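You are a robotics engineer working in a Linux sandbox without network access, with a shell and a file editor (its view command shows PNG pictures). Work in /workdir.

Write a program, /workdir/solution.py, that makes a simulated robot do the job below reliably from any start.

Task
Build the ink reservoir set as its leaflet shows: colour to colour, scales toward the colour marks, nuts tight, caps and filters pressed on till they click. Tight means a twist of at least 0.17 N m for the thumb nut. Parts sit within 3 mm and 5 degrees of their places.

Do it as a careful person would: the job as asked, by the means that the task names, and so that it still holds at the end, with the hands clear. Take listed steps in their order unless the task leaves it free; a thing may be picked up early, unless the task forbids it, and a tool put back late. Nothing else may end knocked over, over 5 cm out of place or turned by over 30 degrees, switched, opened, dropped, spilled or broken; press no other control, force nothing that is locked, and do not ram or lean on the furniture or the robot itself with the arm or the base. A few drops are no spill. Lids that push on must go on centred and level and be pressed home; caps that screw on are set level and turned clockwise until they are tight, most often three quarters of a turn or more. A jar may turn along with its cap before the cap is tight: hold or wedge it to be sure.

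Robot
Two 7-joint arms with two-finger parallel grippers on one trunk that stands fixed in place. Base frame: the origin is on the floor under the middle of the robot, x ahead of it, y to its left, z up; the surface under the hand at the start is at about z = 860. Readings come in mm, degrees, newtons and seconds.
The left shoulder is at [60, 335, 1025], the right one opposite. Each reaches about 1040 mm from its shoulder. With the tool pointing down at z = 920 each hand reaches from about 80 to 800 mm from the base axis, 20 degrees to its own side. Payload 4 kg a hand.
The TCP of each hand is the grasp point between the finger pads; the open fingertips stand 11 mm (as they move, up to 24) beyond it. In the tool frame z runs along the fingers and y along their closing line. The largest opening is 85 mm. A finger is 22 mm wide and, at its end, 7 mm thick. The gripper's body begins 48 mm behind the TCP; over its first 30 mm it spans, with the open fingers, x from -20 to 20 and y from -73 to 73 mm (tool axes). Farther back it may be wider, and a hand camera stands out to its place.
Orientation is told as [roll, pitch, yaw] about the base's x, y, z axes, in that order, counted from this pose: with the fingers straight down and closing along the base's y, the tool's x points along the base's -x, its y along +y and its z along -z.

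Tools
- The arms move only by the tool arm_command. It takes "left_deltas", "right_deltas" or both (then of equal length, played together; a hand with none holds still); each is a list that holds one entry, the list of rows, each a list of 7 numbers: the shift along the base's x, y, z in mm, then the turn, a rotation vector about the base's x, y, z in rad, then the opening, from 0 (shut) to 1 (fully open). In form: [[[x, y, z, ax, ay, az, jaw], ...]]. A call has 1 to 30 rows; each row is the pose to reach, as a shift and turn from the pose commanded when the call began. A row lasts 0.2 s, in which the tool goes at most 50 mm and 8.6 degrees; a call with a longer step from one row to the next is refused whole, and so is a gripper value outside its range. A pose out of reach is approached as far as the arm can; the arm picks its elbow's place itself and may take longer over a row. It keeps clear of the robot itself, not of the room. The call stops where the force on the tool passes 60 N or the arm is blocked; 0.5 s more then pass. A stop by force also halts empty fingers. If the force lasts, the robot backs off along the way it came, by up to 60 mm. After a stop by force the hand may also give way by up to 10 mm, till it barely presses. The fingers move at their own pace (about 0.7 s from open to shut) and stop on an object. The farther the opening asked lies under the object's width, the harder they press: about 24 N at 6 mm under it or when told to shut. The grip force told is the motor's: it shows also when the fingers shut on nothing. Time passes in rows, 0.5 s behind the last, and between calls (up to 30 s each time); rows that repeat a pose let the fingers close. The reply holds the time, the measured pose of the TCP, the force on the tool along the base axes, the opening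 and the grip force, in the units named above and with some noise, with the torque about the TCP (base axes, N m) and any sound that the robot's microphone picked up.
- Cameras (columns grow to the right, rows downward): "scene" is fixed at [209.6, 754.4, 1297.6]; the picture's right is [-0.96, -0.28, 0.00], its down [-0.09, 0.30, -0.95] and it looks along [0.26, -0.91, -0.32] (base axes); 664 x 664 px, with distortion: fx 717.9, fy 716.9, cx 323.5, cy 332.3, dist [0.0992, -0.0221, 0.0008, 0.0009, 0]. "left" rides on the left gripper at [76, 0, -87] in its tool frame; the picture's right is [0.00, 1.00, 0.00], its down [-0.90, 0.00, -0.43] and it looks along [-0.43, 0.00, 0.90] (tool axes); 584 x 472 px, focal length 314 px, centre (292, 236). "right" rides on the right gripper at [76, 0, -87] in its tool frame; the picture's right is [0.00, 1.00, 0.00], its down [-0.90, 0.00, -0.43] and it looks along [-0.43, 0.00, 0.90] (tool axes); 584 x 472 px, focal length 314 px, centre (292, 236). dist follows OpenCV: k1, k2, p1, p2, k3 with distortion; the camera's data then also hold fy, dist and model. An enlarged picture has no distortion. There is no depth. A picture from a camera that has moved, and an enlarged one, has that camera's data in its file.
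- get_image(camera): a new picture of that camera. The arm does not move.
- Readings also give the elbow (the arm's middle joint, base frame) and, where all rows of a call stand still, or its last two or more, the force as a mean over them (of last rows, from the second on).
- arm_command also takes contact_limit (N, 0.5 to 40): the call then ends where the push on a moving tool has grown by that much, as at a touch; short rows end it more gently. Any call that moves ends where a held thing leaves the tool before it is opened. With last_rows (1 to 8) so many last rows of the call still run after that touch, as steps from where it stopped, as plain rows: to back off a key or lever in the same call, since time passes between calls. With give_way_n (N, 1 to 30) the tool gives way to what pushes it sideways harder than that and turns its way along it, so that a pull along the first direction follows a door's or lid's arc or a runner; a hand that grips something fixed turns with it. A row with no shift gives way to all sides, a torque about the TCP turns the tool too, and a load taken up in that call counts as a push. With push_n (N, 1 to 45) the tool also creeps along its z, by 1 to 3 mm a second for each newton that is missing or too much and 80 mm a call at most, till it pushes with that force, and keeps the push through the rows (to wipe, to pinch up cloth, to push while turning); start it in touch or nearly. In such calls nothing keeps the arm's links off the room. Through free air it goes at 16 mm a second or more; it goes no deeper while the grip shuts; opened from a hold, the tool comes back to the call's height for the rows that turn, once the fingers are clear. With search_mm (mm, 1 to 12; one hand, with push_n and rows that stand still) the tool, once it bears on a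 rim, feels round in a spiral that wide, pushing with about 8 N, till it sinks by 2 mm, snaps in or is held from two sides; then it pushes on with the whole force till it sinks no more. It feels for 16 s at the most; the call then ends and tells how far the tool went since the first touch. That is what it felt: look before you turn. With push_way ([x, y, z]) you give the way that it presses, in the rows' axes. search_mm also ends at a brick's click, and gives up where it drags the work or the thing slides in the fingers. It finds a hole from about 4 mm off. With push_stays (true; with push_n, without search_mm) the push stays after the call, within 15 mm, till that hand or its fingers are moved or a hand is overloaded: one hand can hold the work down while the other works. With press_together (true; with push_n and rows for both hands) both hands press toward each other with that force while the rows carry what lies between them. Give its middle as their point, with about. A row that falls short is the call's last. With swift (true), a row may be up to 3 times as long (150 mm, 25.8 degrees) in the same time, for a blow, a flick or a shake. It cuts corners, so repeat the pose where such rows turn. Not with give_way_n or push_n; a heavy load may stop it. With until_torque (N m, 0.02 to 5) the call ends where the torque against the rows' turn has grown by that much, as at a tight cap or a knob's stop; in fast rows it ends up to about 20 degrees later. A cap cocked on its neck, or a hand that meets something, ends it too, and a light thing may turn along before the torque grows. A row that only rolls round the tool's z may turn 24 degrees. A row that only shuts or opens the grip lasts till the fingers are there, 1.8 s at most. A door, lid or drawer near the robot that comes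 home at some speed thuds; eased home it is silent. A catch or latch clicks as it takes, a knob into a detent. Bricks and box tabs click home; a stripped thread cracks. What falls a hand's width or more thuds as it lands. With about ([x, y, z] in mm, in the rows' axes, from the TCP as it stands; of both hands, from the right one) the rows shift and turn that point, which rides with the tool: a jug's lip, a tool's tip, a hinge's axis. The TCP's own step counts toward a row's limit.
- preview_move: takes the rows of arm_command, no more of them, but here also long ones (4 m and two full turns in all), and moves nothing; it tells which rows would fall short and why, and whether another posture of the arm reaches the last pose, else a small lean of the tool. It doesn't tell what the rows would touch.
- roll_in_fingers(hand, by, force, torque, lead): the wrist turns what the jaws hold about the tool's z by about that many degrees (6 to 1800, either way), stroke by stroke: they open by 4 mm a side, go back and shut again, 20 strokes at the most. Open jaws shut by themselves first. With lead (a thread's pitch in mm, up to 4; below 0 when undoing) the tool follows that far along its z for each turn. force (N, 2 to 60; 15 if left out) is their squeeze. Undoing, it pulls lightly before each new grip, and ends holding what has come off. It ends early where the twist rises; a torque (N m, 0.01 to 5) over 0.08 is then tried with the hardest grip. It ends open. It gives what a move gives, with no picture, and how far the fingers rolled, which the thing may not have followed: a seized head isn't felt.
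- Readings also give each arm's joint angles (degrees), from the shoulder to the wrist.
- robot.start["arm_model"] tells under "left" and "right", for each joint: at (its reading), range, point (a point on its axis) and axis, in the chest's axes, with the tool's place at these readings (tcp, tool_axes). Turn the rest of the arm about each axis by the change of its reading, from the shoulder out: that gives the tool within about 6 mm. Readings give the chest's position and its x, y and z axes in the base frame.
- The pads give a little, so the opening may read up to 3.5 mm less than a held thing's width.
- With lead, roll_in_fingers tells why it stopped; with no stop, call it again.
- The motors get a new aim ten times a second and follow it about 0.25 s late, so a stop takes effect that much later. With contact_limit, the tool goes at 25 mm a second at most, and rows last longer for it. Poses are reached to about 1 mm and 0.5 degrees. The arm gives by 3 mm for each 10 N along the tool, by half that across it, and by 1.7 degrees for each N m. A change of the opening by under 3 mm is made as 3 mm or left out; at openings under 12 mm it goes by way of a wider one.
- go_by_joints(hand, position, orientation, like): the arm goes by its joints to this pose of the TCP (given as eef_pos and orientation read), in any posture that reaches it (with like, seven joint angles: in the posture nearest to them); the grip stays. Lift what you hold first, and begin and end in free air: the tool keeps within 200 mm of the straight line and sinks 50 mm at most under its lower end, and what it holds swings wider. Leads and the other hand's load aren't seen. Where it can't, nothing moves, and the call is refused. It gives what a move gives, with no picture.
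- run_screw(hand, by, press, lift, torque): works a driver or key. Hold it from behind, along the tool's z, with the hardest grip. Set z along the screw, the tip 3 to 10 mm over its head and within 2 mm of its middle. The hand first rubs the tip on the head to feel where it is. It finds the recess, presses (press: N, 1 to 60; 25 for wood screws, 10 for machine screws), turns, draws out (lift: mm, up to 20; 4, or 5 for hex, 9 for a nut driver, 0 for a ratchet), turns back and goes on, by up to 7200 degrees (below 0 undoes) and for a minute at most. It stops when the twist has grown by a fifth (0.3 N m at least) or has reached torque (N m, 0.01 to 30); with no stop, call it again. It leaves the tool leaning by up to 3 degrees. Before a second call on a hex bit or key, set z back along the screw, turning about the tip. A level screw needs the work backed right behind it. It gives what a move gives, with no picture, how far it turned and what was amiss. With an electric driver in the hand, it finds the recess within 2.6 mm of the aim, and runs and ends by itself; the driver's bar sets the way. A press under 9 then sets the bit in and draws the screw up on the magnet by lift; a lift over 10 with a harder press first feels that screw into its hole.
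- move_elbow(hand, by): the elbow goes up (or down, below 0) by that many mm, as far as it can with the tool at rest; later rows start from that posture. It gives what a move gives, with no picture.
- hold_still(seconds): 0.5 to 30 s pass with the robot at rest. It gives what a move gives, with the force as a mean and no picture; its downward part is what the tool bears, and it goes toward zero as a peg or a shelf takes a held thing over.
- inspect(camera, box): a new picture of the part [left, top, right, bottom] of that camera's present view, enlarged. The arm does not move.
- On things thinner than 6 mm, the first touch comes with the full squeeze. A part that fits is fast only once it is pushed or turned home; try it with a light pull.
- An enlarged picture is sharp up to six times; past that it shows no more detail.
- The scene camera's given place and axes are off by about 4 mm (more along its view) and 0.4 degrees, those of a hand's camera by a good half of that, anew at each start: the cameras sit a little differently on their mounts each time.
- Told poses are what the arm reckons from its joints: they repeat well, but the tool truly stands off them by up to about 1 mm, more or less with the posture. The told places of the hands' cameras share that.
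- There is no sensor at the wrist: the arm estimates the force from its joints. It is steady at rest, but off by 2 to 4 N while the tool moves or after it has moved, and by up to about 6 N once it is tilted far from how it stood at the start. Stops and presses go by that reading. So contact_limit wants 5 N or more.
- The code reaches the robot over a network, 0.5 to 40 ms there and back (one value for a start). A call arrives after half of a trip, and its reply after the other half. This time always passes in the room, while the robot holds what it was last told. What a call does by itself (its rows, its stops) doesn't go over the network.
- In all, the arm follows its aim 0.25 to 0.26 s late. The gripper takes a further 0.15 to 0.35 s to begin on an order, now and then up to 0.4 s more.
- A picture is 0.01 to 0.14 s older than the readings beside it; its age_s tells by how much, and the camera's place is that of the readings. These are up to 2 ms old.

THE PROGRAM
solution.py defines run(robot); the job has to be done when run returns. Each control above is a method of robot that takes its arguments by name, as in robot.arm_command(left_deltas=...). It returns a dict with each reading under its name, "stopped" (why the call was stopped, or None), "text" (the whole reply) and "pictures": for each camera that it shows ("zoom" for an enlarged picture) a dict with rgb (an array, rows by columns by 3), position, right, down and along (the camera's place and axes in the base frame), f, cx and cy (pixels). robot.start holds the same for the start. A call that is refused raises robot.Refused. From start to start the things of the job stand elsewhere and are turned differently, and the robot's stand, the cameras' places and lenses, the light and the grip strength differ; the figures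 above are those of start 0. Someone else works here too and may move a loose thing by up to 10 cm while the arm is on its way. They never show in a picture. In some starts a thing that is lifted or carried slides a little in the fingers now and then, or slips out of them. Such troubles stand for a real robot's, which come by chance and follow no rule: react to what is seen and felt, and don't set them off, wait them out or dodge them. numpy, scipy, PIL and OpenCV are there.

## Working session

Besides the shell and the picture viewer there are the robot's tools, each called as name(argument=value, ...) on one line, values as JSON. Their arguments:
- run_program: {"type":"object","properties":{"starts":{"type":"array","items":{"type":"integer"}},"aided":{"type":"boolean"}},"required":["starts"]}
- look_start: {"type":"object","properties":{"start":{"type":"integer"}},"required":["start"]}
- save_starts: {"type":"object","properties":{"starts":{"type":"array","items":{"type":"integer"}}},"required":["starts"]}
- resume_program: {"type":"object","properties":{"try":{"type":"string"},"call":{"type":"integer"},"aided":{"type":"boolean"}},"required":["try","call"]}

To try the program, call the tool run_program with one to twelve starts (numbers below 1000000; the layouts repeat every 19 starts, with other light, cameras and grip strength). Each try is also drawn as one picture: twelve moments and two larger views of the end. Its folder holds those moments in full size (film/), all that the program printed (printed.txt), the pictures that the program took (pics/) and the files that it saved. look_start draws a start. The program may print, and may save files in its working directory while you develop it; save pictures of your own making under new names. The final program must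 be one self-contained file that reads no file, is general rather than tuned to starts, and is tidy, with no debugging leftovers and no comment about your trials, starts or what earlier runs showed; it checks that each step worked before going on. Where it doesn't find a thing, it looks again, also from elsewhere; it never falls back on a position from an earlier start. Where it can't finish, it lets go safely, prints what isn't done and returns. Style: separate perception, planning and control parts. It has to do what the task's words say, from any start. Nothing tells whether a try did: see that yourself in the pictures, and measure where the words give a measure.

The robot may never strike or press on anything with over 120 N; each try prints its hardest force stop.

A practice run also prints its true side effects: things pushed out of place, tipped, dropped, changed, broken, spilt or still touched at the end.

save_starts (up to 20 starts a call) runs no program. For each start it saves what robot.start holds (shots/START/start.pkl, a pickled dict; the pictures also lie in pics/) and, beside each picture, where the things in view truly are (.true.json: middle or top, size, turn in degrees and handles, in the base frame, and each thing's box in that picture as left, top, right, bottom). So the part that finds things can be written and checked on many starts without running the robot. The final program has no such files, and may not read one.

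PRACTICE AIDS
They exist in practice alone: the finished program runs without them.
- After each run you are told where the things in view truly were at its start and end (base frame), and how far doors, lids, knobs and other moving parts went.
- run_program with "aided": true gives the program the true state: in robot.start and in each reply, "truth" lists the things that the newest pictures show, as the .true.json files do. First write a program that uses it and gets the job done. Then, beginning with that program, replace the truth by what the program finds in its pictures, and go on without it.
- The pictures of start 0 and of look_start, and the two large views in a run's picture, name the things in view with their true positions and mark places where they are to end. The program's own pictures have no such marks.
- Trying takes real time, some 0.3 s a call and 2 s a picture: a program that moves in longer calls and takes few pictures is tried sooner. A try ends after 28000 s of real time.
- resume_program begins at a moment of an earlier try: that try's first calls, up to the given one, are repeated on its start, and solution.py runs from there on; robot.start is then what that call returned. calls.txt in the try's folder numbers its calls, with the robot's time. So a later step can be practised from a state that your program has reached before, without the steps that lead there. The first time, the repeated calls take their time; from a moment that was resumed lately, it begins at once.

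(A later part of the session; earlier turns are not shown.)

```bash
cd /workdir; cat src/50_control.py src/60_bench.py
```

```text
# ======================================================================================
# Control: one arm with its fingers and its camera
# ======================================================================================

class Trouble(Exception):
    """A step did not go as planned."""


class Arm:
    def __init__(self, robot, side):
        self.robot, self.side = robot, side
        self.opening = FULL_OPENING
        self.mount = np.eye(4)          # the camera's error on its mount
        self.bias = np.zeros(3)         # brings this arm's readings into line with the other's
        self.gains = np.ones(3, np.float32)
        self.clicks = 0
        self._read(robot.start)

    @property
    def eye(self):
        return moved(self.pose, CAMERA_MOUNT[:3, 3])

    @property
    def gripping(self):
        """Whether something keeps the fingers from the opening asked."""
        return self.width > self.opening + 0.6

    def _read(self, reply):
        self.pose = frame(reply[f"{self.side}_eef_pos"] + self.bias)
        self.pose[:3, :3] = Rotation.from_euler("xyz", reply[f"{self.side}_orientation"], degrees=True).as_matrix()
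        self.pose = self.pose @ DOWN
        self.width, self.joints = reply[f"{self.side}_grip_width"], reply[f"{self.side}_joint angles"]
        heard = [line for line in reply["text"].splitlines() if line.startswith("heard")]
        self.clicks += any("snap" in line or "click" in line for line in heard)

    def _command(self, steps, **options):
        """Runs rows of shifts and rotation vectors; returns why they were stopped, if they were."""
        rows = [[*map(float, step), self.opening / FULL_OPENING] for step in steps]
        try:
            reply = self.robot.arm_command(**{f"{self.side}_deltas": [rows]}, **options)
        except self.robot.Refused as refusal:
            raise Trouble(f"the {self.side} arm refused a move: {refusal}") from refusal
        self._read(reply)
        return reply["stopped"]

    @staticmethod
    def _step(start, end):
        return np.r_[end[:3, 3] - start[:3, 3], Rotation.from_matrix(end[:3, :3] @ start[:3, :3].T).as_rotvec()]

    def error(self, goal):
        """Millimetres and degrees between the tool and this pose."""
        step = self._step(self.pose, goal)
        return np.linalg.norm(step[:3]), np.degrees(np.linalg.norm(step[3:]))

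    def _move(self, steps):
        stopped = self._command(steps)
        if stopped:
            raise Trouble(f"the {self.side} arm was {stopped}")

    def follow(self, waypoints, pace=38.0):
        """Goes through the waypoints (as `coordinates` gives them), coming to rest at each."""
        for goal in waypoints:
            count = np.inf
            while count > 24:
                start = coordinates(self.side, self.pose)
                way = goal - start
                count = int(max(np.linalg.norm(way[:3]) / pace, np.abs(way[3:]).sum() / 7.5)) + 1
                poses = [pose_at(start + way * i / count) for i in range(1, (count if count <= 24 else 18) + 1)]
                self._move([self._step(self.pose, pose) for pose in poses])
                if max(self.error(poses[-1])) > 5:
                    self.settle(poses[-1])

    def unwind(self, like):
        """Brings joints that have wound far round back toward these angles, with the tool where it is."""
        if np.abs(np.subtract(self.joints, like))[[0, 2, 4]].max() > 100:
            turn = Rotation.from_matrix((self.pose @ DOWN)[:3, :3]).as_euler("xyz", degrees=True)
            try:
                self._read(self.robot.go_by_joints(hand=self.side, position=list(self.pose[:3, 3] - self.bias),
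                                                   orientation=list(turn), like=list(like)))
            except self.robot.Refused as refusal:
                print(f"The {self.side} arm stays as it is: {refusal}")

    def settle(self, goal, tolerance=0.45):
        """Closes in on a nearby pose in free air."""
        for _ in range(3):
            distance, angle = self.error(goal)
            if distance < tolerance and angle < 0.8 * tolerance:
                return
            count = int(max(distance / 15, angle / 5)) + 1
            if count > 12:
                break
            step = self._step(self.pose, goal)
            self._move([step * min(i / count, 1) for i in range(1, count + 2)])
        if max(self.error(goal)) > 3:
            raise Trouble(f"the {self.side} arm does not reach its place")

    def rise(self, height):
        """Goes straight up, in more than one call if a push has left the arm's aim well under the tool."""
        level = self.pose[2, 3] + height
        for _ in range(4):
            left = level - self.pose[2, 3]
            if left > 1.5:
                count = int(left / 12) + 1
                self._move([[0, 0, left * i / count, 0, 0, 0] for i in range(1, count + 1)])

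    def lower(self, level, limit):
        """Goes straight down to this height or to a touch of `limit` newtons; returns the height left."""
        for attempt in range(4):
            before = self.pose[2, 3]
            count = int(np.clip((before - level) / 2.5, 2, 30))
            stopped = self._command([[0, 0, (level - before) * i / count, 0, 0, 0] for i in range(1, count + 1)],
                                    contact_limit=limit)
            if not stopped or self.pose[2, 3] < level + 2.5 or (attempt and before - self.pose[2, 3] < 1):
                break
        return self.pose[2, 3] - level

    def push(self, force, seconds=1.2, search=None):
        """Presses straight down, feeling round for the hole if `search` gives a width."""
        options = {"search_mm": search} if search else {}
        self._command([np.zeros(6)] * int(seconds / 0.2), push_n=force, push_way=[0, 0, -1], **options)

    def twist(self, centre, angle, sink=0.0, torque=None):
        """Turns about the vertical through `centre` (clockwise below 0); returns the angle left if `torque` stops it."""
        count = int(abs(angle) / 8) + 1
        poses = [frame(centre - UP * sink * share, angle * share) @ frame(-centre) @ self.pose
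                 for share in np.arange(1, count + 1) / count]
        steps = [self._step(self.pose, pose) for pose in poses]
        if torque is None:
            self._move(steps)
        elif self._command(steps, until_torque=torque):
            return np.sign(angle) * self.error(poses[-1])[1]
        return 0.0

    def wait(self):
        return self._command([np.zeros(6)])

    def set_fingers(self, opening):
        if opening != self.opening:
            self.opening = opening
            if self.wait():     # a stop halts the fingers
                self.wait()

    def picture(self, point=None, radius=None):
        """The camera's whole view, or an enlargement that spans `radius` millimetres round the point."""
        if point is None:
            reply = self.robot.get_image(camera=self.side)
        else:
            whole = View(np.zeros((*CAMERA_SIZE[::-1], 0)), self.pose @ CAMERA_MOUNT @ self.mount,
                         CAMERA_FOCAL, CAMERA_SIZE / 2)
            half = CAMERA_SIZE / 2 * np.clip(radius * whole.scale(point) / (CAMERA_SIZE[1] / 2), 1 / 6, 1)
            middle = np.clip(whole.project(point), half, CAMERA_SIZE - half)
            reply = self.robot.inspect(camera=self.side, box=[int(round(v)) for v in (*middle - half, *middle + half)])
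        return self.view(reply["pictures"][self.side if point is None else "zoom"])

    def view(self, picture):
        camera = frame(picture["position"] + self.bias)
        camera[:3, :3] = Rotation.from_matrix(np.transpose([picture[k] for k in ("right", "down", "along")])).as_matrix()
        image = cv2.GaussianBlur(picture["rgb"].astype(np.float32), (0, 0), 0.7) * self.gains
        fingers = finger_shape(int(round(max(self.width, 0)))).at(camera @ inverse(CAMERA_MOUNT))
        return View(image, camera @ self.mount, picture["f"], (picture["cx"] - 0.5, picture["cy"] - 0.5), fingers)

# ======================================================================================
# Control: both arms at the bench, and looking about
# ======================================================================================

PARKED_JOINTS = {"left": [38, 18, 20, 84, -6, 80, 90], "right": [-38, 18, -20, 84, 6, 80, 90]}


class Bench:
    """Moves the arms safely and keeps the picture of the world up to date."""

    def __init__(self, robot):
        self.arms = {side: Arm(robot, side) for side in SIDES}
        self.arm = self.arms["right"]
        self.parked = set()
        self.last_seen = {}
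        self.unseen = np.zeros((0, 3))      # points on the bench that a search has still to see
        self.world = World(frame((600, 0, TABLE_HEIGHT - TABLE_TOP)))

    # ---- moving ----

    def route(self, side, start, goal, opening, part=None, held=None):
        """A way for the hand, empty or holding the part; None if there is none."""
        load = (cloud(part.shape.at(held), 6),) if part else ()
        router = Router(side, start, hand_clouds(int(max(opening, 0))) + load, self.world.scenery(without=[part]))
        return router.route(goal, stay_high=not part)

    def travel(self, arm, goal):
        route = self.route(arm.side, arm.pose, goal, arm.width)
        if route is None:
            raise Trouble(f"there is no way for the {arm.side} hand")
        arm.follow(route)

    def park(self, side):
        if side not in self.parked:
            self.travel(self.arms[side], tool_pose((440, 520 * SIDES[side], 1080), 110 * SIDES[side]))
            self.arms[side].unwind(PARKED_JOINTS[side])
            self.parked.add(side)

    def use(self, side):
        """The arm of this side, with the other one out of its way."""
        self.park("left" if side == "right" else "right")
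        self.parked.discard(side)
        self.arm = self.arms[side]
        return self.arm

    def sides_for(self, point):
        return sorted(SIDES, key=lambda side: -SIDES[side] * point[1] - 120 * (side == self.arm.side))

    def stand_to_see(self, point, sides=None, **wishes):
        """Brings a camera to where it sees the point; returns its arm, or None."""
        for side in sides or self.sides_for(point):
            arm = self.arms[side]
            for pose in islice(viewpoints(side, point, self.world.scenery(), **wishes), 4):
                route = self.route(side, arm.pose, pose, arm.width)
                if route is None:
                    continue
                try:
                    self.use(side).follow(route)
                except Trouble as trouble:
                    print(f"Looking from elsewhere: {trouble}.")
                    continue
                arm.set_fingers(FULL_OPENING)
                arm.wait()
                return arm
        return None

    # ---- getting to know the carrier and the cameras ----

    def find_carrier(self):
        best = best_of(*(find_carrier(arm.picture()) for arm in self.arms.values()))
        for x, y in product((600, 500, 700), (0, -120, 120)):
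            if best.score <= LIKELY and self.stand_to_see(np.array([x, y, TABLE_HEIGHT]), distance=330):
                best = best_of(best, find_carrier(self.arm.picture()))
        if best.score <= LIKELY:
            raise Trouble("the carrier is not to be found")
        self.world = World(best.pose)

    def calibrate(self, side):
        """Finds the camera's place on its mount and its colour cast; returns the carrier's pose as it sees it."""
        sign, carrier, fits = SIDES[side], self.world.carrier, []
        point = moved(carrier, (0, 25 * sign, 10))
        for yaw in (0, 90, 180, 265):
            if self.stand_to_see(point, [side], yaws=sign * (yaw + np.array([0, 15, -15, 30])), distance=235):
                fit = refit_carrier(self.arm.picture(point, 95), carrier)
                fits += [fit] if fit.support > 0.3 else []
        if len(fits) < 2:
            raise Trouble(f"the {side} camera does not see the carrier well")
        self.arm.gains = grey_gains(fits)
        self.arm.mount, carrier = calibrate_mount(fits)
        return carrier

    def read_marks(self):
        """Notes which ink belongs in which bay."""
        votes, eyes, carrier = 0, [], self.world.carrier
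        for side in self.sides_for(carrier[:3, 3]) * 2:
            yaws = SIDES[side] * np.array([0, 15, 30, 330])
            if self.stand_to_see(moved(carrier, (-60, 0, 0)), [side], yaws=yaws, avoid=eyes):
                eyes.append(self.arm.eye)
                votes = votes + read_marks(self.arm.picture(moved(carrier, (-30, 0, 8)), 90), carrier)
                bays, inks = linear_sum_assignment(-votes)
                if np.sort(votes[bays, inks])[1] > 0.4:
                    self.world.bays = {INKS[ink]: BAYS[bay] for bay, ink in zip(bays, inks)}
                    return
        raise Trouble("the colour marks cannot be read")

    def get_to_know(self):
        self.find_carrier()
        self.world = World(self.calibrate("left"))
        self.arms["right"].bias = (self.world.carrier - self.calibrate("right"))[:3, 3] * [1, 1, 0]
        self.arm.wait()
        self.read_marks()
        self.survey()

    # ---- keeping track of the parts ----

    def close_look(self, part):
        view = self.arm.picture(part.middle, 0.6 * max(part.kind.size) + 20)
        return look_at(view, part, part.middle, self.world)

    def check(self, part, strict=True):
        """Looks closely at a loose part. One that does not show is forgotten, if `strict` or if seen only once."""
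        look = self.close_look(part)
        earlier = [Look(view, part.middle, look.grain) for view in part.views
                   if angle_between(view.eye - part.middle, look.view.eye - part.middle) > 12]
        for looks in ([[look, *earlier[:2]]] if earlier else []) + [[look]]:
            sighting = track(looks, part, self.world)
            if sighting.score > (SURE if len(looks) > 1 or not strict else LIKELY):
                part.pose, part.views = sighting.pose, tuple(look.view for look in looks)
                return True
        if strict or len(part.views) < 2:
            part.forget()
        return False

    def worth_a_look(self, part, view):
        """Whether this view would tell more of a loose part than those before."""
        distance = np.linalg.norm(view.eye - part.middle)
        if distance > 380 or not view.contains(part.middle, 35) or not is_exposed(view, part, self.world):
            return False
        nearest = min((np.linalg.norm(old.eye - part.middle) for old in part.views), default=1e3)
        angles = [angle_between(old.eye - part.middle, view.eye - part.middle) for old in part.views]
        return distance < 0.6 * nearest or (len(angles) == 1 and angles[0] > 20)

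    def look_around(self, threshold=SURE, margin=100, known=None):
        """From where the hand stands, notices loose parts that have moved and finds missing ones."""
        world, view = self.world, self.arm.picture()
        look = Look(view, view.on_level(view.centre, world.carrier[2, 3]), 0.1)
        for part in [part for part in world.loose() if part is not known]:
            absent = looks_absent(look, part, world)
            if absent or self.worth_a_look(part, view):
                self.check(part, strict=absent)
        for large, paints in product((True, False), PAINT_GROUPS):
            tried = []
            for point in unexplained(look, world, paints, large, margin):
                wanted = [part for part in world.missing() if part.kind is not BAR and (part.kind is RESERVOIR) == large
                          and (part.paint in paints or (part.kind is FILTER and "white" in paints))]
                if not wanted or len(tried) > 5:
                    break
                if all(np.linalg.norm(point - other) > 20 for other in tried) and world.things().distance(point[None]) > -1:
                    tried.append(point)
                    self.identify(point, wanted, large, threshold)
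        self.unseen = self.unseen[~in_plain_sight(view, self.unseen, world)]

    def identify(self, point, wanted, large, threshold):
        """Looks closely at a blob and notes the wanted part that it turns out to be."""
        view, found = self.arm.picture(point, 85 if large else 36), []
        distinct = {(part.kind, part.paint): part for part in wanted}.values()
        looks = {part: [look_at(view, part, point, self.world)] for part in distinct}
        for usual in (True, False):
            found += [(locate(looks[part], part, view.project(point), 30 if large else 13, self.world, usual), part)
                      for part in distinct]
            sighting, part = max(found, key=lambda entry: entry[0].rank)
            if sighting.score > (SURE if large else 0.7):
                break
        sighting = settled(looks[part], part, sighting, self.world)
        if sighting.score > threshold:
            part.pose, part.views = sighting.pose, (looks[part][0].view,)

    def search(self, part, view, points, reach, usual, threshold=SURE):
        """Tries the part's shape about each of these points; returns whether it was found."""
        looks = [look_at(view, part, np.mean(points, 0), self.world)]
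        best = best_of(*(locate(looks, part, view.project(point), reach, self.world, usual) for point in points))
        if best.score > threshold:
            part.pose, part.views = settled(looks, part, best, self.world).pose, (looks[0].view,)
        return best.score > threshold

    def find_bar(self, bar):
        rests, eyes = moved(self.world.tray, (BAR_RESTS_X, 0, BAR_RESTS_TOP + 4)), []
        around = [rests + [x, y, 0] for x, y in product((0, -50, 50, -100, 100, 150), (0, -50, 50, -100, 100))]
        for points, usual in (([rests], True), (around, True), (around, False)):
            if self.stand_to_see(rests, distance=280 if len(points) == 1 else 340, avoid=eyes):
                eyes.append(self.arm.eye)
                view = self.arm.picture(rests, 130) if len(points) == 1 else self.arm.picture()
                if self.search(bar, view, points, 32, usual):
                    return

    def comb_carrier(self, part, near, eyes, threshold):
        """Searches on the carrier and on what stands in it, where a small part's colour may not stand out."""
        world = self.world
        height = BAR_TOP if all(reservoir.fitted for reservoir in world.of_kind(RESERVOIR)) else 6
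        middles = [moved(world.carrier, (0, y, height)) for y in (*BAYS, *(y for _, y in POSTS))]
        for middle in sorted(middles, key=lambda point: np.linalg.norm(point - near)):
            used = eyes.setdefault(middle.tobytes(), [])
            if self.stand_to_see(middle, distance=200, avoid=used):
                used.append(self.arm.eye)
                view = self.arm.picture(middle, 50)
                points = [middle + [x, y, 0] for x, y in product((-22, 0, 22), (-13, 13))]
                if any(self.search(part, view, points, 14, usual, threshold) for usual in (True, False)):
                    return

    def look_at_spot(self, point, eyes, threshold=SURE, margin=130):
        """Looks around at the point, from a place that is not among the `eyes` used for it before."""
        used = [eye for spot, eye in eyes if np.linalg.norm(spot - point) < 60]
        if self.stand_to_see(point, avoid=used):
            eyes.append((point, self.arm.eye))
            self.look_around(threshold, margin)
        self.unseen = self.unseen[np.linalg.norm(self.unseen - point, axis=1) > 30]

    def look_over(self, near, eyes, done, threshold=SURE):
        """Looks at what is still unseen, wide stretches and those about `near` first, until `done()`."""
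        while len(self.unseen) and not done():
            worth = 1 + 10 * np.exp(-(np.linalg.norm(self.unseen - near, axis=1) / 150) ** 2)
            closeness = np.exp(-(np.linalg.norm(self.unseen[:, None] - self.unseen, axis=-1) / 80) ** 2)
            self.look_at_spot(self.unseen[np.argmax(closeness @ worth)], eyes, threshold)

    def survey(self):
        """Looks over the tray, and then into the corners if parts are missing."""
        world, eyes = self.world, []
        self.find_bar(*world.of_kind(BAR))
        for x, y in ((-120, -200), (20, -200), (-140, 0), (20, 0), (-120, 190), (20, 190)):
            self.look_at_spot(moved(world.tray, (x, y, 0)), eyes, margin=20)
        self.unseen = world.patches()
        self.look_over(world.tray[:3, 3], eyes, lambda: all(part.kind is BAR for part in world.missing()))

    def seek(self, part):
        """Looks for a missing part, first where it was last seen, then everywhere and less and less choosily."""
        if part.kind is BAR:
            return self.find_bar(part)
        near, eyes, combed = self.last_seen.get(part, self.world.carrier[:3, 3]), [], {}
        alike = [other for other in self.world.missing() if (other.kind, other.paint) == (part.kind, part.paint)]

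        def found():
            return any(other.pose is not None for other in alike)

        for threshold in (SURE, 0.5, 0.45, 0.4):
            self.unseen = self.world.patches()
            for _ in range(2):
                if not found():
                    self.look_at_spot(near, eyes, threshold)
            self.look_over(near, eyes, found, threshold)
            if not found() and part.kind is not RESERVOIR:
                self.comb_carrier(part, near, combed, threshold)
```

```bash
cd /workdir; cat src/70_job.py; cat dev/hook.py
```

```text
# ======================================================================================
# The job: handling the parts, and the leaflet's steps
# ======================================================================================

class Handler(Bench):
    """Takes parts, carries them and sets them down."""

    def __init__(self, robot):
        super().__init__(robot)
        self.attempts = Counter()

    def plan(self, part, places):
        """A cheap transfer of the part to one of the places that has routes, or None.

        After failures it tries other grips, and makes do with less and less room.
        """
        failures, found = max(self.attempts[part] - 2, 0), []
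        scenery = self.world.scenery(without=[part])
        plans = (islice(transfers(part, places, scenery, self.arm.side, slack), 12)
                 for slack in sorted({0.0, min(0.5 * failures, 2.5)}))
        for plan in chain.from_iterable(plans):
            grip = plan.grip
            over_pick = shifted(plan.pick, UP * pick_rise(part, plan.pick, grip.width))
            over_place = shifted(plan.place, UP * hover_height(part.kind))
            if (self.route(grip.side, self.arms[grip.side].pose, over_pick, grip.coming)
                    and self.route(grip.side, plan.pick, over_place, grip.width, part, grip.held)):
                found.append(plan)
            if len(found) > failures % 4:
                break
        return found[-1] if found else None

    def approach(self, part, plan):
        """Goes over the part and looks at it; returns the grip's pose, or None if the plan no longer suits."""
        arm, grip, before = self.use(plan.grip.side), plan.grip, part.pose
        over = shifted(plan.pick, UP * pick_rise(part, plan.pick, grip.width))
        hidden = view_cost(over, moved(before, UP * part.kind.size[2]), self.world.things(without=[part])) > 1
        if hidden and self.stand_to_see(part.middle, [arm.side], distance=190) and not self.stays(part):
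            return None
        arm.set_fingers(min(arm.opening, grip.coming))
        self.travel(arm, over)
        arm.set_fingers(grip.coming)
        arm.wait()
        if not hidden and not self.stays(part):
            return None
        pick = displacement(part.kind, before, part.pose) @ plan.pick
        fits = pick_cost(part, grip, pick, self.world.scenery(without=[part]), slack=0.7) is not None
        return pick if fits else None

    def stays(self, part):
        """Looks at the part and around it; returns whether it is still about where it was."""
        before = part.pose
        self.check(part)
        self.look_around(known=part)
        return part.pose is not None and difference(part.kind, before, part.pose) < 5

    def take(self, part, grip, pick):
        """Comes straight down on the part and shuts the fingers on it."""
        arm, rise = self.arm, pick_rise(part, pick, grip.width)
        arm.settle(shifted(pick, UP * rise))
        if arm.lower(pick[2, 3], 10) > 1.5:
            arm.rise(pick[2, 3] + rise - arm.pose[2, 3])
            raise Trouble(f"the fingers met something beside the {part}")
        arm.set_fingers(part.kind.squeeze)
        arm.wait()
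        part.forget()
        part.grip = grip
        if not (arm.gripping and self.width_suits(part)):
            arm.set_fingers(grip.coming)
            arm.rise(rise)
            part.forget()
            raise Trouble(f"the fingers did not get the {part} right")
        self.see_held(part, lifted=False)

    def width_suits(self, part):
        return -4.5 < self.arm.width - part.grip.width < 2.5

    def see_held(self, part, lifted=True):
        """Notes how the part now sits in the fingers."""
        arm, held = self.arm, part.grip.held
        if not arm.gripping:
            raise Trouble(f"the {part} has slipped out of the fingers")
        middle = moved(arm.pose @ held, UP * part.kind.size[2] / 2)
        view = arm.picture(middle, 0.5 * max(part.kind.size) + 14).among(self.world.things().near(middle, 200))
        sighting = fit_held(view, part, arm.pose, arm.width, lifted)
        if sighting.score > LIKELY:
            part.grip = part.grip._replace(held=sighting.pose)
        if not self.width_suits(part):
            part.grip = part.grip._replace(width=arm.width)
            raise Trouble(f"the {part} has shifted in the fingers")

    def carry(self, part, places, plan=None):
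        """Carries the held part to just over one of the places, minding slips; returns its pose when placed."""
        arm = self.arm
        held, place = (plan.grip.held, plan.place) if plan else (None, None)
        for _ in range(6):
            if held is None or difference(part.kind, held, part.grip.held) > 2.5:
                choice = best_place(part, part.grip, places, self.world.scenery(), slack=1.2)
                if choice is None:
                    raise Trouble(f"the {part} cannot be set down as it is held")
                held, place = part.grip.held, choice[1]
            over = shifted(place, UP * hover_height(part.kind))
            route = self.route(arm.side, arm.pose, over, part.grip.width, part, part.grip.held)
            if route is None:
                raise Trouble(f"there is no way to carry the {part}")
            for waypoint in route:
                arm.follow([waypoint], 26)
                self.see_held(part)
                if difference(part.kind, held, part.grip.held) > 2.5:
                    break
            else:
                return place @ held
        raise Trouble(f"the {part} keeps sliding in the fingers")

    def let_go(self, part):
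        """Opens the fingers and rises; the part stays where it is."""
        arm = self.arm
        grip = part.grip
        part.forget()
        part.pose = arm.pose @ grip.held
        arm.set_fingers(grip.leaving)
        arm.rise(pick_rise(part, arm.pose, grip.width))
        arm.wait()

    def table_places(self, part):
        return resting_places(part, self.world.spare_spots(), self.world.scenery(without=[part]))

    def put_down(self, part, plan=None):
        """Sets the held part down on the table."""
        place = self.carry(part, self.table_places(part), plan) @ inverse(part.grip.held)
        self.arm.settle(shifted(place, UP * hover_height(part.kind)))
        self.arm.lower(place[2, 3] - 0.5, 6)
        self.let_go(part)
        self.check(part)

    def set_aside(self, part):
        """Moves a loose part to a free spot, nearer to upright if it is not; returns whether there was a way."""
        plan = self.plan(part, self.table_places(part))
        pick = self.approach(part, plan) if plan else None
        if pick is not None:
            self.take(part, plan.grip, pick)
            self.put_down(part, plan)
        return plan is not None

    def free(self, part):
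        """Makes a part that cannot go straight to its seat easier to take."""
        neighbours = [(other.shape.at(other.pose).distance(part.middle[None])[0], index, other)
                      for index, other in enumerate(self.world.loose()) if other is not part]
        for other in [part] + [other for gap, _, other in sorted(neighbours) if gap < max(part.kind.size) + 60]:
            if self.set_aside(other):
                return
        self.look_again(part)
        raise Trouble(f"there is no way to take the {part}")

    def look_again(self, part):
        """Looks at a part from elsewhere, and forgets it unless two views agree on it."""
        if self.stand_to_see(part.middle, avoid=[view.eye for view in part.views], distance=220):
            if self.check(part) and len(part.views) < 2:
                part.forget()
            self.look_around()

    def leave(self, part):
        """Sets the held part down on whatever lies straight under it."""
        foot = np.concatenate(part.shape.at(self.arm.pose @ part.grip.held).corners())[:, 2].min()
        self.arm.lower(self.arm.pose[2, 3] - foot + self.world.levels().min(), 6)
        self.let_go(part)
        self.check(part)

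    def recover(self):
        """Frees the hand after a step that failed."""
        arm = self.arm
        for part, release in product(self.world.parts, (self.put_down, self.put_down, self.leave)):
            if part.grip and not arm.gripping:
                part.forget()
                self.last_seen[part] = np.r_[arm.pose[:2, 3], self.world.carrier[2, 3]]
            elif part.grip:
                try:
                    release(part)
                except Trouble as trouble:
                    print(f"Still holding the {part}: {trouble}.")


class Builder(Handler):
    """Goes through the leaflet."""

    ATTEMPTS = 30

    def candidates(self, kind, slot):
        """The parts that may go to this slot; if one is there already, that one alone."""
        parts = [part for part in self.world.of_kind(kind) if part.paint == slot or part.paint not in INKS]
        return [part for part in parts if part.slot == slot] or [part for part in parts if not part.fitted]

    def undone(self):
        """For each stage in turn, its kind and the slots still to be done."""
        stages = [(kind, [slot for slot in slots if not any(part.fast for part in self.candidates(kind, slot))])
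                  for kind, slots in STAGES]
        return [(kind, slots) for kind, slots in stages if slots]

    def build(self):
        while self.undone():
            kind, slots = self.undone()[0]
            self.attempts[kind] += 1
            if self.attempts[kind] > self.ATTEMPTS:
                raise Trouble(f"a {kind.name} will not go to its place")
            try:
                self.recover()
                if not self.clear_ahead(kind):
                    self.advance(kind, slots)
            except Trouble as trouble:
                print(f"Trying again: {trouble}.")

    def clear_ahead(self, kind):
        """Moves a later part that lies on the set, or that the reservoirs would wall in; returns whether there was one."""
        scenery = self.world.finished().scenery()
        for part in self.world.loose():
            if part.kind is not kind and self.attempts[part] < 7 and (
                    self.world.lies_on_set(part) or (kind is RESERVOIR and not is_handy(part, scenery))):
                self.attempts[part] += 1
                self.free(part)
                return True
        return False

    def choose(self, kind, slots):
        """The part and slot to do next, with the transfer if there is one."""
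        def pairs():
            return [(part, slot) for slot in slots for part in self.candidates(kind, slot) if part.pose is not None]

        if not pairs():
            self.seek(max(self.candidates(kind, slots[0]), key=lambda part: part in self.last_seen))
        if not pairs():
            raise Trouble(f"a {kind.name} is not to be found")
        for part, slot in pairs():
            if self.sits(part, slot) or self.is_cocked(part, slot):
                return part, slot, None
        options, astray = [], [pair for pair in pairs() if self.world.lies_on_set(pair[0])]
        for part, slot in sorted(astray or pairs(), key=lambda pair: self.attempts[pair[0]]):
            if all(part is not tried for _, tried, _, _ in options):
                places = seat_places(kind, self.world.seat(kind, slot))
                plan = self.plan(part, places) if lean(part.pose) < 40 else None
                options.append(((plan.cost if plan else 1e3) + 3 * self.attempts[part], part, slot, plan))
                if options[-1][0] < (6 if kind.round else 1.5):
                    break
        return min(options, key=lambda option: option[0])[1:]

    def advance(self, kind, slots):
        """Fits one more part of this kind, or clears the way for that."""
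        part, slot, plan = self.choose(kind, slots)
        cocked = self.is_cocked(part, slot)
        self.attempts[part] += 1
        self.last_seen[part] = part.middle
        if not (cocked or self.sits(part, slot)):
            if plan is None:
                return self.free(part)
            pick = self.approach(part, plan)
            if pick is None:
                return
            self.take(part, plan.grip, pick)
            self.insert(part, slot, self.carry(part, seat_places(kind, self.world.seat(kind, slot)), plan))
        part.slot = slot
        if kind is NUT:
            self.tighten(part)
        elif cocked or (kind.clicks and not part.fast):
            self.press(part)
        part.fast = True

    def sits(self, part, slot):
        """Whether the part is on its seat, home or not."""
        error = inverse(self.world.seat(part.kind, slot)) @ part.pose
        play = THREAD if part.kind is NUT else 0
        error[2, 3] -= np.clip(error[2, 3], -play, 0)
        return difference(part.kind, np.eye(4), error) < 3

    def is_cocked(self, part, slot):
        """Whether the part is a seal that has caught on its spigot, so that a press may still take it home."""
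        offset = moved(inverse(self.world.seat(part.kind, slot)), part.middle)
        return (part.kind is SEAL and self.attempts[part] % 4 < 3 and not self.sits(part, slot)
                and np.hypot(*offset[:2]) < 4.5 and lean(part.pose) < 35)

    def align(self, part, slot):
        """Looks at what the part goes on; returns the motion by which that lies off its noted place."""
        arm, world = self.arm, self.world
        seat = world.seat(part.kind, slot)
        owner = world.reservoir(slot) if part.kind in (CAP, FILTER) else None
        shape, pose = (owner.shape, owner.pose) if owner else (carrier_shape(), world.carrier)
        others = world.things(without=[owner or "carrier"]) + part.shape.at(arm.pose @ part.grip.held)
        view = arm.picture(moved(seat, UP * part.kind.entry), 45 if owner or part.kind is NUT else 75).among(others)
        fit = fit_shape([view], shape, pose, (1.5, 1.5, 0.1, 0, 0, 0.1))
        if fit.support < 0.25:
            return np.eye(4)
        if owner:
            owner.pose = fit.pose
        else:
            world.move_carrier(fit.pose)
        return fit.pose @ inverse(pose)

    def insert(self, part, slot, goal):
        """Sets the held part on its seat from just above it, and lets go."""
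        arm, kind = self.arm, part.kind
        for _ in range(3):
            goal = self.align(part, slot) @ goal
            place = goal @ inverse(part.grip.held)
            arm.settle(shifted(place, UP * (kind.entry + 4)))
            clicks, level = arm.clicks, place[2, 3]
            if arm.lower(level - 0.5, min(kind.push, 10)) > 3:
                arm.push(kind.push, search=2 if kind is NUT else 3)
            if arm.pose[2, 3] < level + 2.5 or arm.clicks > clicks:
                if kind.clicks and arm.clicks == clicks:
                    arm.push(kind.push, 2)
                self.let_go(part)
                part.fast = kind.clicks and arm.clicks > clicks
                return self.confirm(part, slot)
            arm.rise(level + hover_height(kind) - arm.pose[2, 3])
            arm.wait()
            self.see_held(part)
        raise Trouble(f"the {part} does not go on")

    def confirm(self, part, slot, sunk=0.0):
        """Checks by eye that the part is on its seat, or `sunk` millimetres down its thread."""
        seat, eyes = self.world.seat(part.kind, slot) @ frame(-UP * sunk), []
        expected = displacement(part.kind, part.pose, seat) @ part.pose if part.pose is not None else seat
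        for _ in range(3):
            part.pose = expected
            sighting = see_seated(self.close_look(part), part)
            if sighting.score > (SURE + LIKELY) / 2:
                part.pose = sighting.pose
                if self.sits(part, slot):
                    return
            eyes.append(self.arm.eye)
            self.stand_to_see(moved(seat, UP * part.kind.size[2]), avoid=eyes, distance=200)
        self.last_seen[part], part.slot, part.fast = part.middle, None, False
        self.check(part)
        raise Trouble(f"the {part} is not on its seat")

    def press(self, part):
        """Presses a part home with the shut fingertips."""
        scenery, seat, options = self.world.scenery(without=[part]), self.world.seat(part.kind, part.slot), []
        for cost, grip in pressing_grips(part.kind):
            choice = best_place(part, grip, seat_places(part.kind, seat), scenery)
            options += [(cost + choice[0] + (grip.side != self.arm.side), grip.side, choice[1])] if choice else []
        if not options:
            raise Trouble(f"the {part} cannot be pressed")
        _, side, pose = min(options, key=lambda option: option[0])
        arm = self.use(side)
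        arm.set_fingers(0.0)
        self.travel(arm, shifted(pose, UP * 20))
        arm.settle(shifted(pose, UP * 14))
        touched = arm.lower(pose[2, 3] - 4, 8) > 0.5
        if touched:
            arm.push(FIRM_PUSH, 3)
        arm.rise(25)
        arm.set_fingers(part.kind.size[0] + 9)
        self.confirm(part, part.slot)
        if not touched:
            raise Trouble(f"the fingertips missed the {part}")

    def tighten(self, nut):
        """Runs a nut down its stud stroke by stroke, and on until it holds against the hardest grip."""
        home = self.world.seat(NUT, nut.slot) @ frame(-UP * THREAD)
        strokes = screw_strokes(home, self.world.scenery(without=[nut]), self.arm.side)
        if not strokes:
            raise Trouble("a nut cannot be reached")
        stroke = strokes[0]
        self.surround(nut, stroke)
        needed = 360 * (max(nut.pose[2, 3] - home[2, 3], 0) / PITCH + 1.2)
        for turned in np.arange(0, needed + 720, stroke.arc):
            resisted = self.turn(nut, stroke, home[2, 3], testing=turned >= needed - stroke.arc)
            if resisted:
                break
            self.arm.twist(nut.pose[:3, 3], stroke.arc)
        self.arm.rise(22)
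        self.arm.wait()
        self.confirm(nut, nut.slot, THREAD)
        if not resisted:
            raise Trouble("a nut does not come tight")

    def surround(self, nut, stroke):
        """Brings the open fingers down round a nut that sits on its stud."""
        arm = self.use(stroke.side)
        arm.set_fingers(STROKE_OPENING)
        self.travel(arm, shifted(stroke.start(nut), UP * 22))
        arm.wait()
        sighting = see_seated(self.close_look(nut), nut)
        if sighting.score > LIKELY:
            nut.pose = frame([*sighting.pose[:2, 3], nut.pose[2, 3]])
        arm.settle(shifted(stroke.start(nut), UP * 20))
        if arm.lower(stroke.start(nut)[2, 3], 10) > 1.5:
            raise Trouble("the fingers met something beside a nut")

    def turn(self, nut, stroke, floor, testing):
        """One stroke on the nut, ending with open fingers; if `testing`, tells whether it felt tight."""
        arm, centre = self.arm, nut.pose[:3, 3]
        sink = np.clip(centre[2] - floor, 0, PITCH * stroke.arc / 360)
        arm.settle(stroke.start(nut))
        try:
            arm.set_fingers(0.0)
            if abs(arm.width - NUT.size[0]) > 2.5:
                raise Trouble("the fingers did not get a nut right")
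            left = arm.twist(centre, -stroke.arc, sink, TIGHT_TWIST if testing else None)
            if left:
                arm.twist(centre, left)
        finally:
            arm.set_fingers(STROKE_OPENING)
        nut.pose = shifted(nut.pose, -UP * sink)
        return bool(left)

    def finish(self):
        """Lets go of whatever is held and draws the hands back from the set."""
        self.recover()
        for arm in sorted(self.arms.values(), key=lambda arm: arm is not self.arm):
            try:
                self.travel(arm, tool_pose((410, 230 * SIDES[arm.side], 1150), 0))
            except Trouble as trouble:
                print(f"Could not withdraw: {trouble}.")


def run(robot):
    builder = Builder(robot)
    try:
        builder.get_to_know()
        builder.build()
    except Trouble as trouble:
        print(f"Giving up: {trouble}.")
    builder.finish()
    for kind, slots in builder.undone():
        print(f"Not done: {len(slots)} x {kind.name}.")
import pickle,time,traceback,functools,builtins,os
LOG=open('log.txt','w'); T0=time.time(); NOW=[0.,0]; TRUTH={}; RECS=[]; STACK=[]; STATE={}; JOINTS=[]
def log(*a): builtins.print('%4d %4.0f'%(NOW[1],NOW[0]),'  '*len(STACK),*a,file=LOG,flush=True)
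def print(*a):
    log('PRINT',*a)
    if not str(a[0]).startswith('Trying'): builtins.print(*a)
def fmt(v):
    if isinstance(v,Sighting): return 'S%.2f %s'%(v.score,fmt(v.pose))
    if isinstance(v,Fit): return 'F%.2f %s'%(v.support,fmt(v.pose))
    if isinstance(v,Transfer): return 'T%.1f %s held%s pick%s place%s'%(v.cost,v.grip.side,fmt(v.grip.held),coordinates(v.grip.side,v.pick).round().astype(int).tolist(),coordinates(v.grip.side,v.place).round().astype(int).tolist())
    if isinstance(v,np.ndarray) and v.shape==(4,4): return '%s^%.1f'%(v[:3,3].round(1).tolist(),min(lean(v),180-lean(v)))
    if isinstance(v,np.ndarray): return str(v.round(1).tolist())
    if isinstance(v,(float,np.floating)): return '%.1f'%v
    if isinstance(v,str): return v[:50]
    if isinstance(v,Kind): return v.name
    if isinstance(v,(Part,str,int,bool,np.bool_)) or v is None: return str(v)
    if isinstance(v,(list,tuple)) and len(v)<4 and not hasattr(v,'_fields'): return '['+','.join(map(fmt,v))+']'
    return '.'
class Spy:
    def __init__(s,r): s.r=r; s.start=r.start; s.Refused=r.Refused
    def __getattr__(s,n):
        f=getattr(s.r,n)
        def g(**k):
            reply=f(**k); NOW[1]+=1; NOW[0]=reply.get('time_s',NOW[0]); STATE['reply']=reply
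            if reply.get('truth'): STATE['truth']=reply['truth']
            for sd in SIDES:
                if sd+'_joint angles' in reply and sd+'_deltas' in k:
                    j=reply[sd+'_joint angles']; JOINTS.append((NOW[1],sd,j,reply[sd+'_eef_pos'],reply[sd+'_orientation']))
            for l in reply['text'].splitlines():
                if l.startswith('heard') or 'short' in l or 'reach' in l: log('TXT',l[:160])
            if reply.get('stopped') and 'changed by as much' not in reply['stopped']: log('STOP',reply['stopped'].split('; the comm')[0][:140])
            return reply
        return g
def terr(part,pose=None):
    pose=part.pose if pose is None else pose
    ts=[t for t in STATE.get('truth',[]) if t['name']==str(part)]
    if pose is None or not ts: return ''
    c=np.concatenate(part.shape.at(pose).corners()); m=(c.min(0)+c.max(0))/2
    t=min(ts,key=lambda t:np.linalg.norm(m-t['centre'])); e=m-t['centre']
    return 'err%s tilt%s%s'%(e.round(1).tolist(),t['tilt'],' BAD' if np.abs(e).max()>3.2 else '')
def wrap(owner,name,enter=False,after=None):
    f=getattr(owner,name) if owner else globals()[name]
    def g(*a,**k):
        t=time.time(); args=' '.join(x for x in map(fmt,a[:2] if name in('fit_held','identify') else a) if x!='.')
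        if enter: log('>',name,args)
        STACK.append(name)
        try: r=f(*a,**k)
        finally: STACK.pop()
        extra=after(a,r) if after else ''
        if not enter: log(name,args,'->',fmt(r),extra,'(%.1fs)'%(time.time()-t) if time.time()-t>3 else '')
        return r
    setattr(owner,name,g) if owner else globals().__setitem__(name,g)
for n in 'advance put_down set_aside free survey seek comb_carrier tighten press'.split(): wrap(Builder,n,True)
wrap(Builder,'plan'); wrap(Builder,'align'); wrap(Builder,'calibrate')
wrap(Builder,'check',after=lambda a,r:'%s n%d %s #%d'%(fmt(a[1].pose),len(a[1].views),terr(a[1]),len(RECS)-1))
wrap(Builder,'identify',after=lambda a,r:' '.join('%s %s %s'%(p,fmt(p.pose),terr(p)) for p in a[2] if p.pose is not None)+' #%d'%(len(RECS)-1))
wrap(None,'fit_held',after=lambda a,r:'%s w%.1f #%d'%(terr(a[1],a[2]@r.pose),STATE['B'].arm.width,len(RECS)-1))
wrap(None,'see_seated',after=lambda a,r:'%s #%d'%(terr(a[1],r.pose),len(RECS)-1))
wrap(Builder,'turn',after=lambda a,r:'%s arc%d at%s'%(a[2].side,a[2].arc,fmt(a[0].arm.pose)))
for n in 'lower push'.split(): wrap(Arm,n,after=lambda a,r:'at%s w%.1f F%s T%s'%(fmt(a[0].pose),a[0].width,STATE['reply'][a[0].side+'_wrist_force'][2],STATE['reply'][a[0].side+'_ft_torque'][2]))
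_pic=Arm.picture
def pic(self,*a):
    v=_pic(self,*a); B=STATE['B']
    im=cv2.imencode('.jpg',np.clip(v.image/self.gains,0,255).round().astype(np.uint8)[:,:,::-1],[cv2.IMWRITE_JPEG_QUALITY,96,cv2.IMWRITE_JPEG_SAMPLING_FACTOR,cv2.IMWRITE_JPEG_SAMPLING_FACTOR_444])[1]
    RECS.append(dict(side=self.side,args=a,jpg=im,gains=self.gains,camera=v.camera,focal=v.focal,centre=v.centre,tool=self.pose,width=self.width,stack=list(STACK),truth=STATE.get('truth'),call=NOW[1],
        carrier=B.world.carrier,tray=B.world.tray,bays=B.world.bays,parts=[(p.pose,p.grip and tuple(p.grip),p.slot,p.fast) for p in B.world.parts])); return v
Arm.picture=pic
_init=Builder.__init__
def init(self,robot): STATE['B']=self; _init(self,robot)
Builder.__init__=init
SNAPS={}
_recover=Builder.recover
def recover(self):
    W=self.world
    SNAPS[NOW[1]]=pickle.dumps(dict(carrier=W.carrier,tray=W.tray,bays=W.bays,parts=[(p.pose,p.grip and tuple(p.grip),p.slot,p.fast) for p in W.parts],
        arms={s:(a.opening,a.mount,a.bias,a.gains) for s,a in self.arms.items()},side=self.arm.side,parked=self.parked))
    _recover(self)
Builder.recover=recover
def restore(self):
    d=pickle.loads(RESUME); W=self.world=World(d['carrier']); W.tray=d['tray']; W.bays=d['bays']
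    for p,(pose,grip,slot,fast) in zip(W.parts,d['parts']): p.pose,p.grip,p.slot,p.fast=pose,grip and Grip(*grip),slot,fast
    for s,a in self.arms.items(): a.opening,a.mount,a.bias,a.gains=d['arms'][s]; a._read(a.robot.start)
    self.arm=self.arms[d['side']]; self.parked=d['parked']
if 'RESUME' in globals(): Builder.get_to_know=restore
_run=run
def run(robot):
    try: _run(Spy(robot))
    except Exception: log(traceback.format_exc()); builtins.print('CRASH',traceback.format_exc()[-600:])
    log('END real %.0f s'%(time.time()-T0))
    pickle.dump(JOINTS,open('joints.pkl','wb'))
    log('JOINTS',[(sd,np.array([j[2] for j in JOINTS if j[1]==sd]+[[0]*7]).min(0).round().tolist(),np.array([j[2] for j in JOINTS if j[1]==sd]+[[0]*7]).max(0).round().tolist()) for sd in SIDES])
    pickle.dump(RECS,open('log.pkl','wb')); pickle.dump(SNAPS,open('snaps.pkl','wb'))
```

```bash
cd /workdir; ls runs/033_start21; cat runs/033_start21/log.txt | cut -c1-220 | head -40; head -20 runs/033_start21/calls.txt | cut -c1-250
```

```text
calls.txt
film
film.png
joints.pkl
log.pkl
log.txt
pics
printed.txt
snaps.pkl
solution.py
   3    7    TXT right hand out of reach, approached as far as the arm can: row 7 (row 7: joint 6, 7 at its end (1 is at the shoulder); short by 5.0 mm and 7.0 degrees)
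   3    7    PRINT Looking from elsewhere: the right arm does not reach its place.
   4    8    TXT right hand out of reach, approached as far as the arm can: row 1 (row 1: joint 6, 7 at its end (1 is at the shoulder); short by 5.0 mm and 7.0 degrees)
   4    8    PRINT Looking from elsewhere: the right arm does not reach its place.
   5    9    TXT right hand out of reach, approached as far as the arm can: row 1 (row 1: joint 6, 7 at its end (1 is at the shoulder); short by 5.0 mm and 7.0 degrees)
   5    9    PRINT Looking from elsewhere: the right arm does not reach its place.
   6   10    TXT right hand out of reach, approached as far as the arm can: row 1 (row 1: joint 6, 7 at its end (1 is at the shoulder); short by 5.0 mm and 7.0 degrees)
   6   10    PRINT Looking from elsewhere: the right arm does not reach its place.
   7   10    TXT right hand out of reach, approached as far as the arm can: row 1 (row 1: joint 6, 7 at its end (1 is at the shoulder); short by 5.0 mm and 7.0 degrees)
   7   10    PRINT Looking from elsewhere: the right arm does not reach its place.
   8   11    TXT right hand out of reach, approached as far as the arm can: row 1 (row 1: joint 6, 7 at its end (1 is at the shoulder); short by 5.0 mm and 7.0 degrees)
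   8   11    PRINT Looking from elsewhere: the right arm does not reach its place.
   9   12    TXT right hand out of reach, approached as far as the arm can: row 1 (row 1: joint 6, 7 at its end (1 is at the shoulder); short by 5.0 mm and 7.0 degrees)
   9   12    PRINT Looking from elsewhere: the right arm does not reach its place.
  10   13    TXT right hand out of reach, approached as far as the arm can: row 1 (row 1: joint 6, 7 at its end (1 is at the shoulder); short by 5.0 mm and 7.0 degrees)
  10   13    PRINT Looking from elsewhere: the right arm does not reach its place.
  11   14    TXT right hand out of reach, approached as far as the arm can: row 1 (row 1: joint 6, 7 at its end (1 is at the shoulder); short by 5.0 mm and 7.0 degrees)
  11   14    PRINT Looking from elsewhere: the right arm does not reach its place.
  12   15    TXT right hand out of reach, approached as far as the arm can: row 1 (row 1: joint 6, 7 at its end (1 is at the shoulder); short by 5.0 mm and 7.0 degrees)
  12   15    PRINT Looking from elsewhere: the right arm does not reach its place.
  13   16    TXT right hand out of reach, approached as far as the arm can: row 1 (row 1: joint 6, 7 at its end (1 is at the shoulder); short by 5.0 mm and 7.0 degrees)
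  13   16    PRINT Looking from elsewhere: the right arm does not reach its place.
  14   16    TXT right hand out of reach, approached as far as the arm can: row 1 (row 1: joint 6, 7 at its end (1 is at the shoulder); short by 5.0 mm and 7.0 degrees)
  14   16    PRINT Looking from elsewhere: the right arm does not reach its place.
  15   18    TXT right hand out of reach, approached as far as the arm can: row 1 (row 1: joint 6, 7 at its end (1 is at the shoulder); short by 5.0 mm and 7.0 degrees)
  15   18    PRINT Looking from elsewhere: the right arm does not reach its place.
  16   19    TXT right hand out of reach, approached as far as the arm can: row 1 (row 1: joint 6, 7 at its end (1 is at the shoulder); short by 5.0 mm and 7.0 degrees)
  16   19    PRINT Looking from elsewhere: the right arm does not reach its place.
  17   19    TXT right hand out of reach, approached as far as the arm can: row 1 (row 1: joint 6, 7 at its end (1 is at the shoulder); short by 5.0 mm and 7.0 degrees)
  17   19    PRINT Looking from elsewhere: the right arm does not reach its place.
  18   20    TXT right hand out of reach, approached as far as the arm can: row 1 (row 1: joint 6, 7 at its end (1 is at the shoulder); short by 5.0 mm and 7.0 degrees)
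  18   20    PRINT Looking from elsewhere: the right arm does not reach its place.
  18   20  PRINT Giving up: the left camera does not see the carrier well.
  19   21  TXT right hand out of reach, approached as far as the arm can: row 1 (row 1: joint 6, 7 at its end (1 is at the shoulder); short by 3.0 mm and 7.0 degrees)
  19   21  PRINT Could not withdraw: the right arm does not reach its place.
  20   23  PRINT Not done: 4 x port seal.
  20   23  PRINT Not done: 4 x reservoir.
  20   23  PRINT Not done: 1 x strap bar.
  20   23  PRINT Not done: 2 x thumb nut.
  20   23  PRINT Not done: 4 x filler cap.
1 0.1 s get_image
2 2.6 s get_image
3 7.2 s arm_command
4 8.0 s arm_command
5 8.8 s arm_command
6 9.6 s arm_command
7 10.5 s arm_command
8 11.3 s arm_command
9 12.2 s arm_command
10 13.0 s arm_command
11 13.9 s arm_command
12 14.8 s arm_command
13 15.6 s arm_command
14 16.4 s arm_command
15 17.6 s arm_command
16 18.6 s arm_command
17 19.4 s arm_command
18 20.2 s arm_command
19 21.0 s arm_command
20 23.3 s arm_command
```

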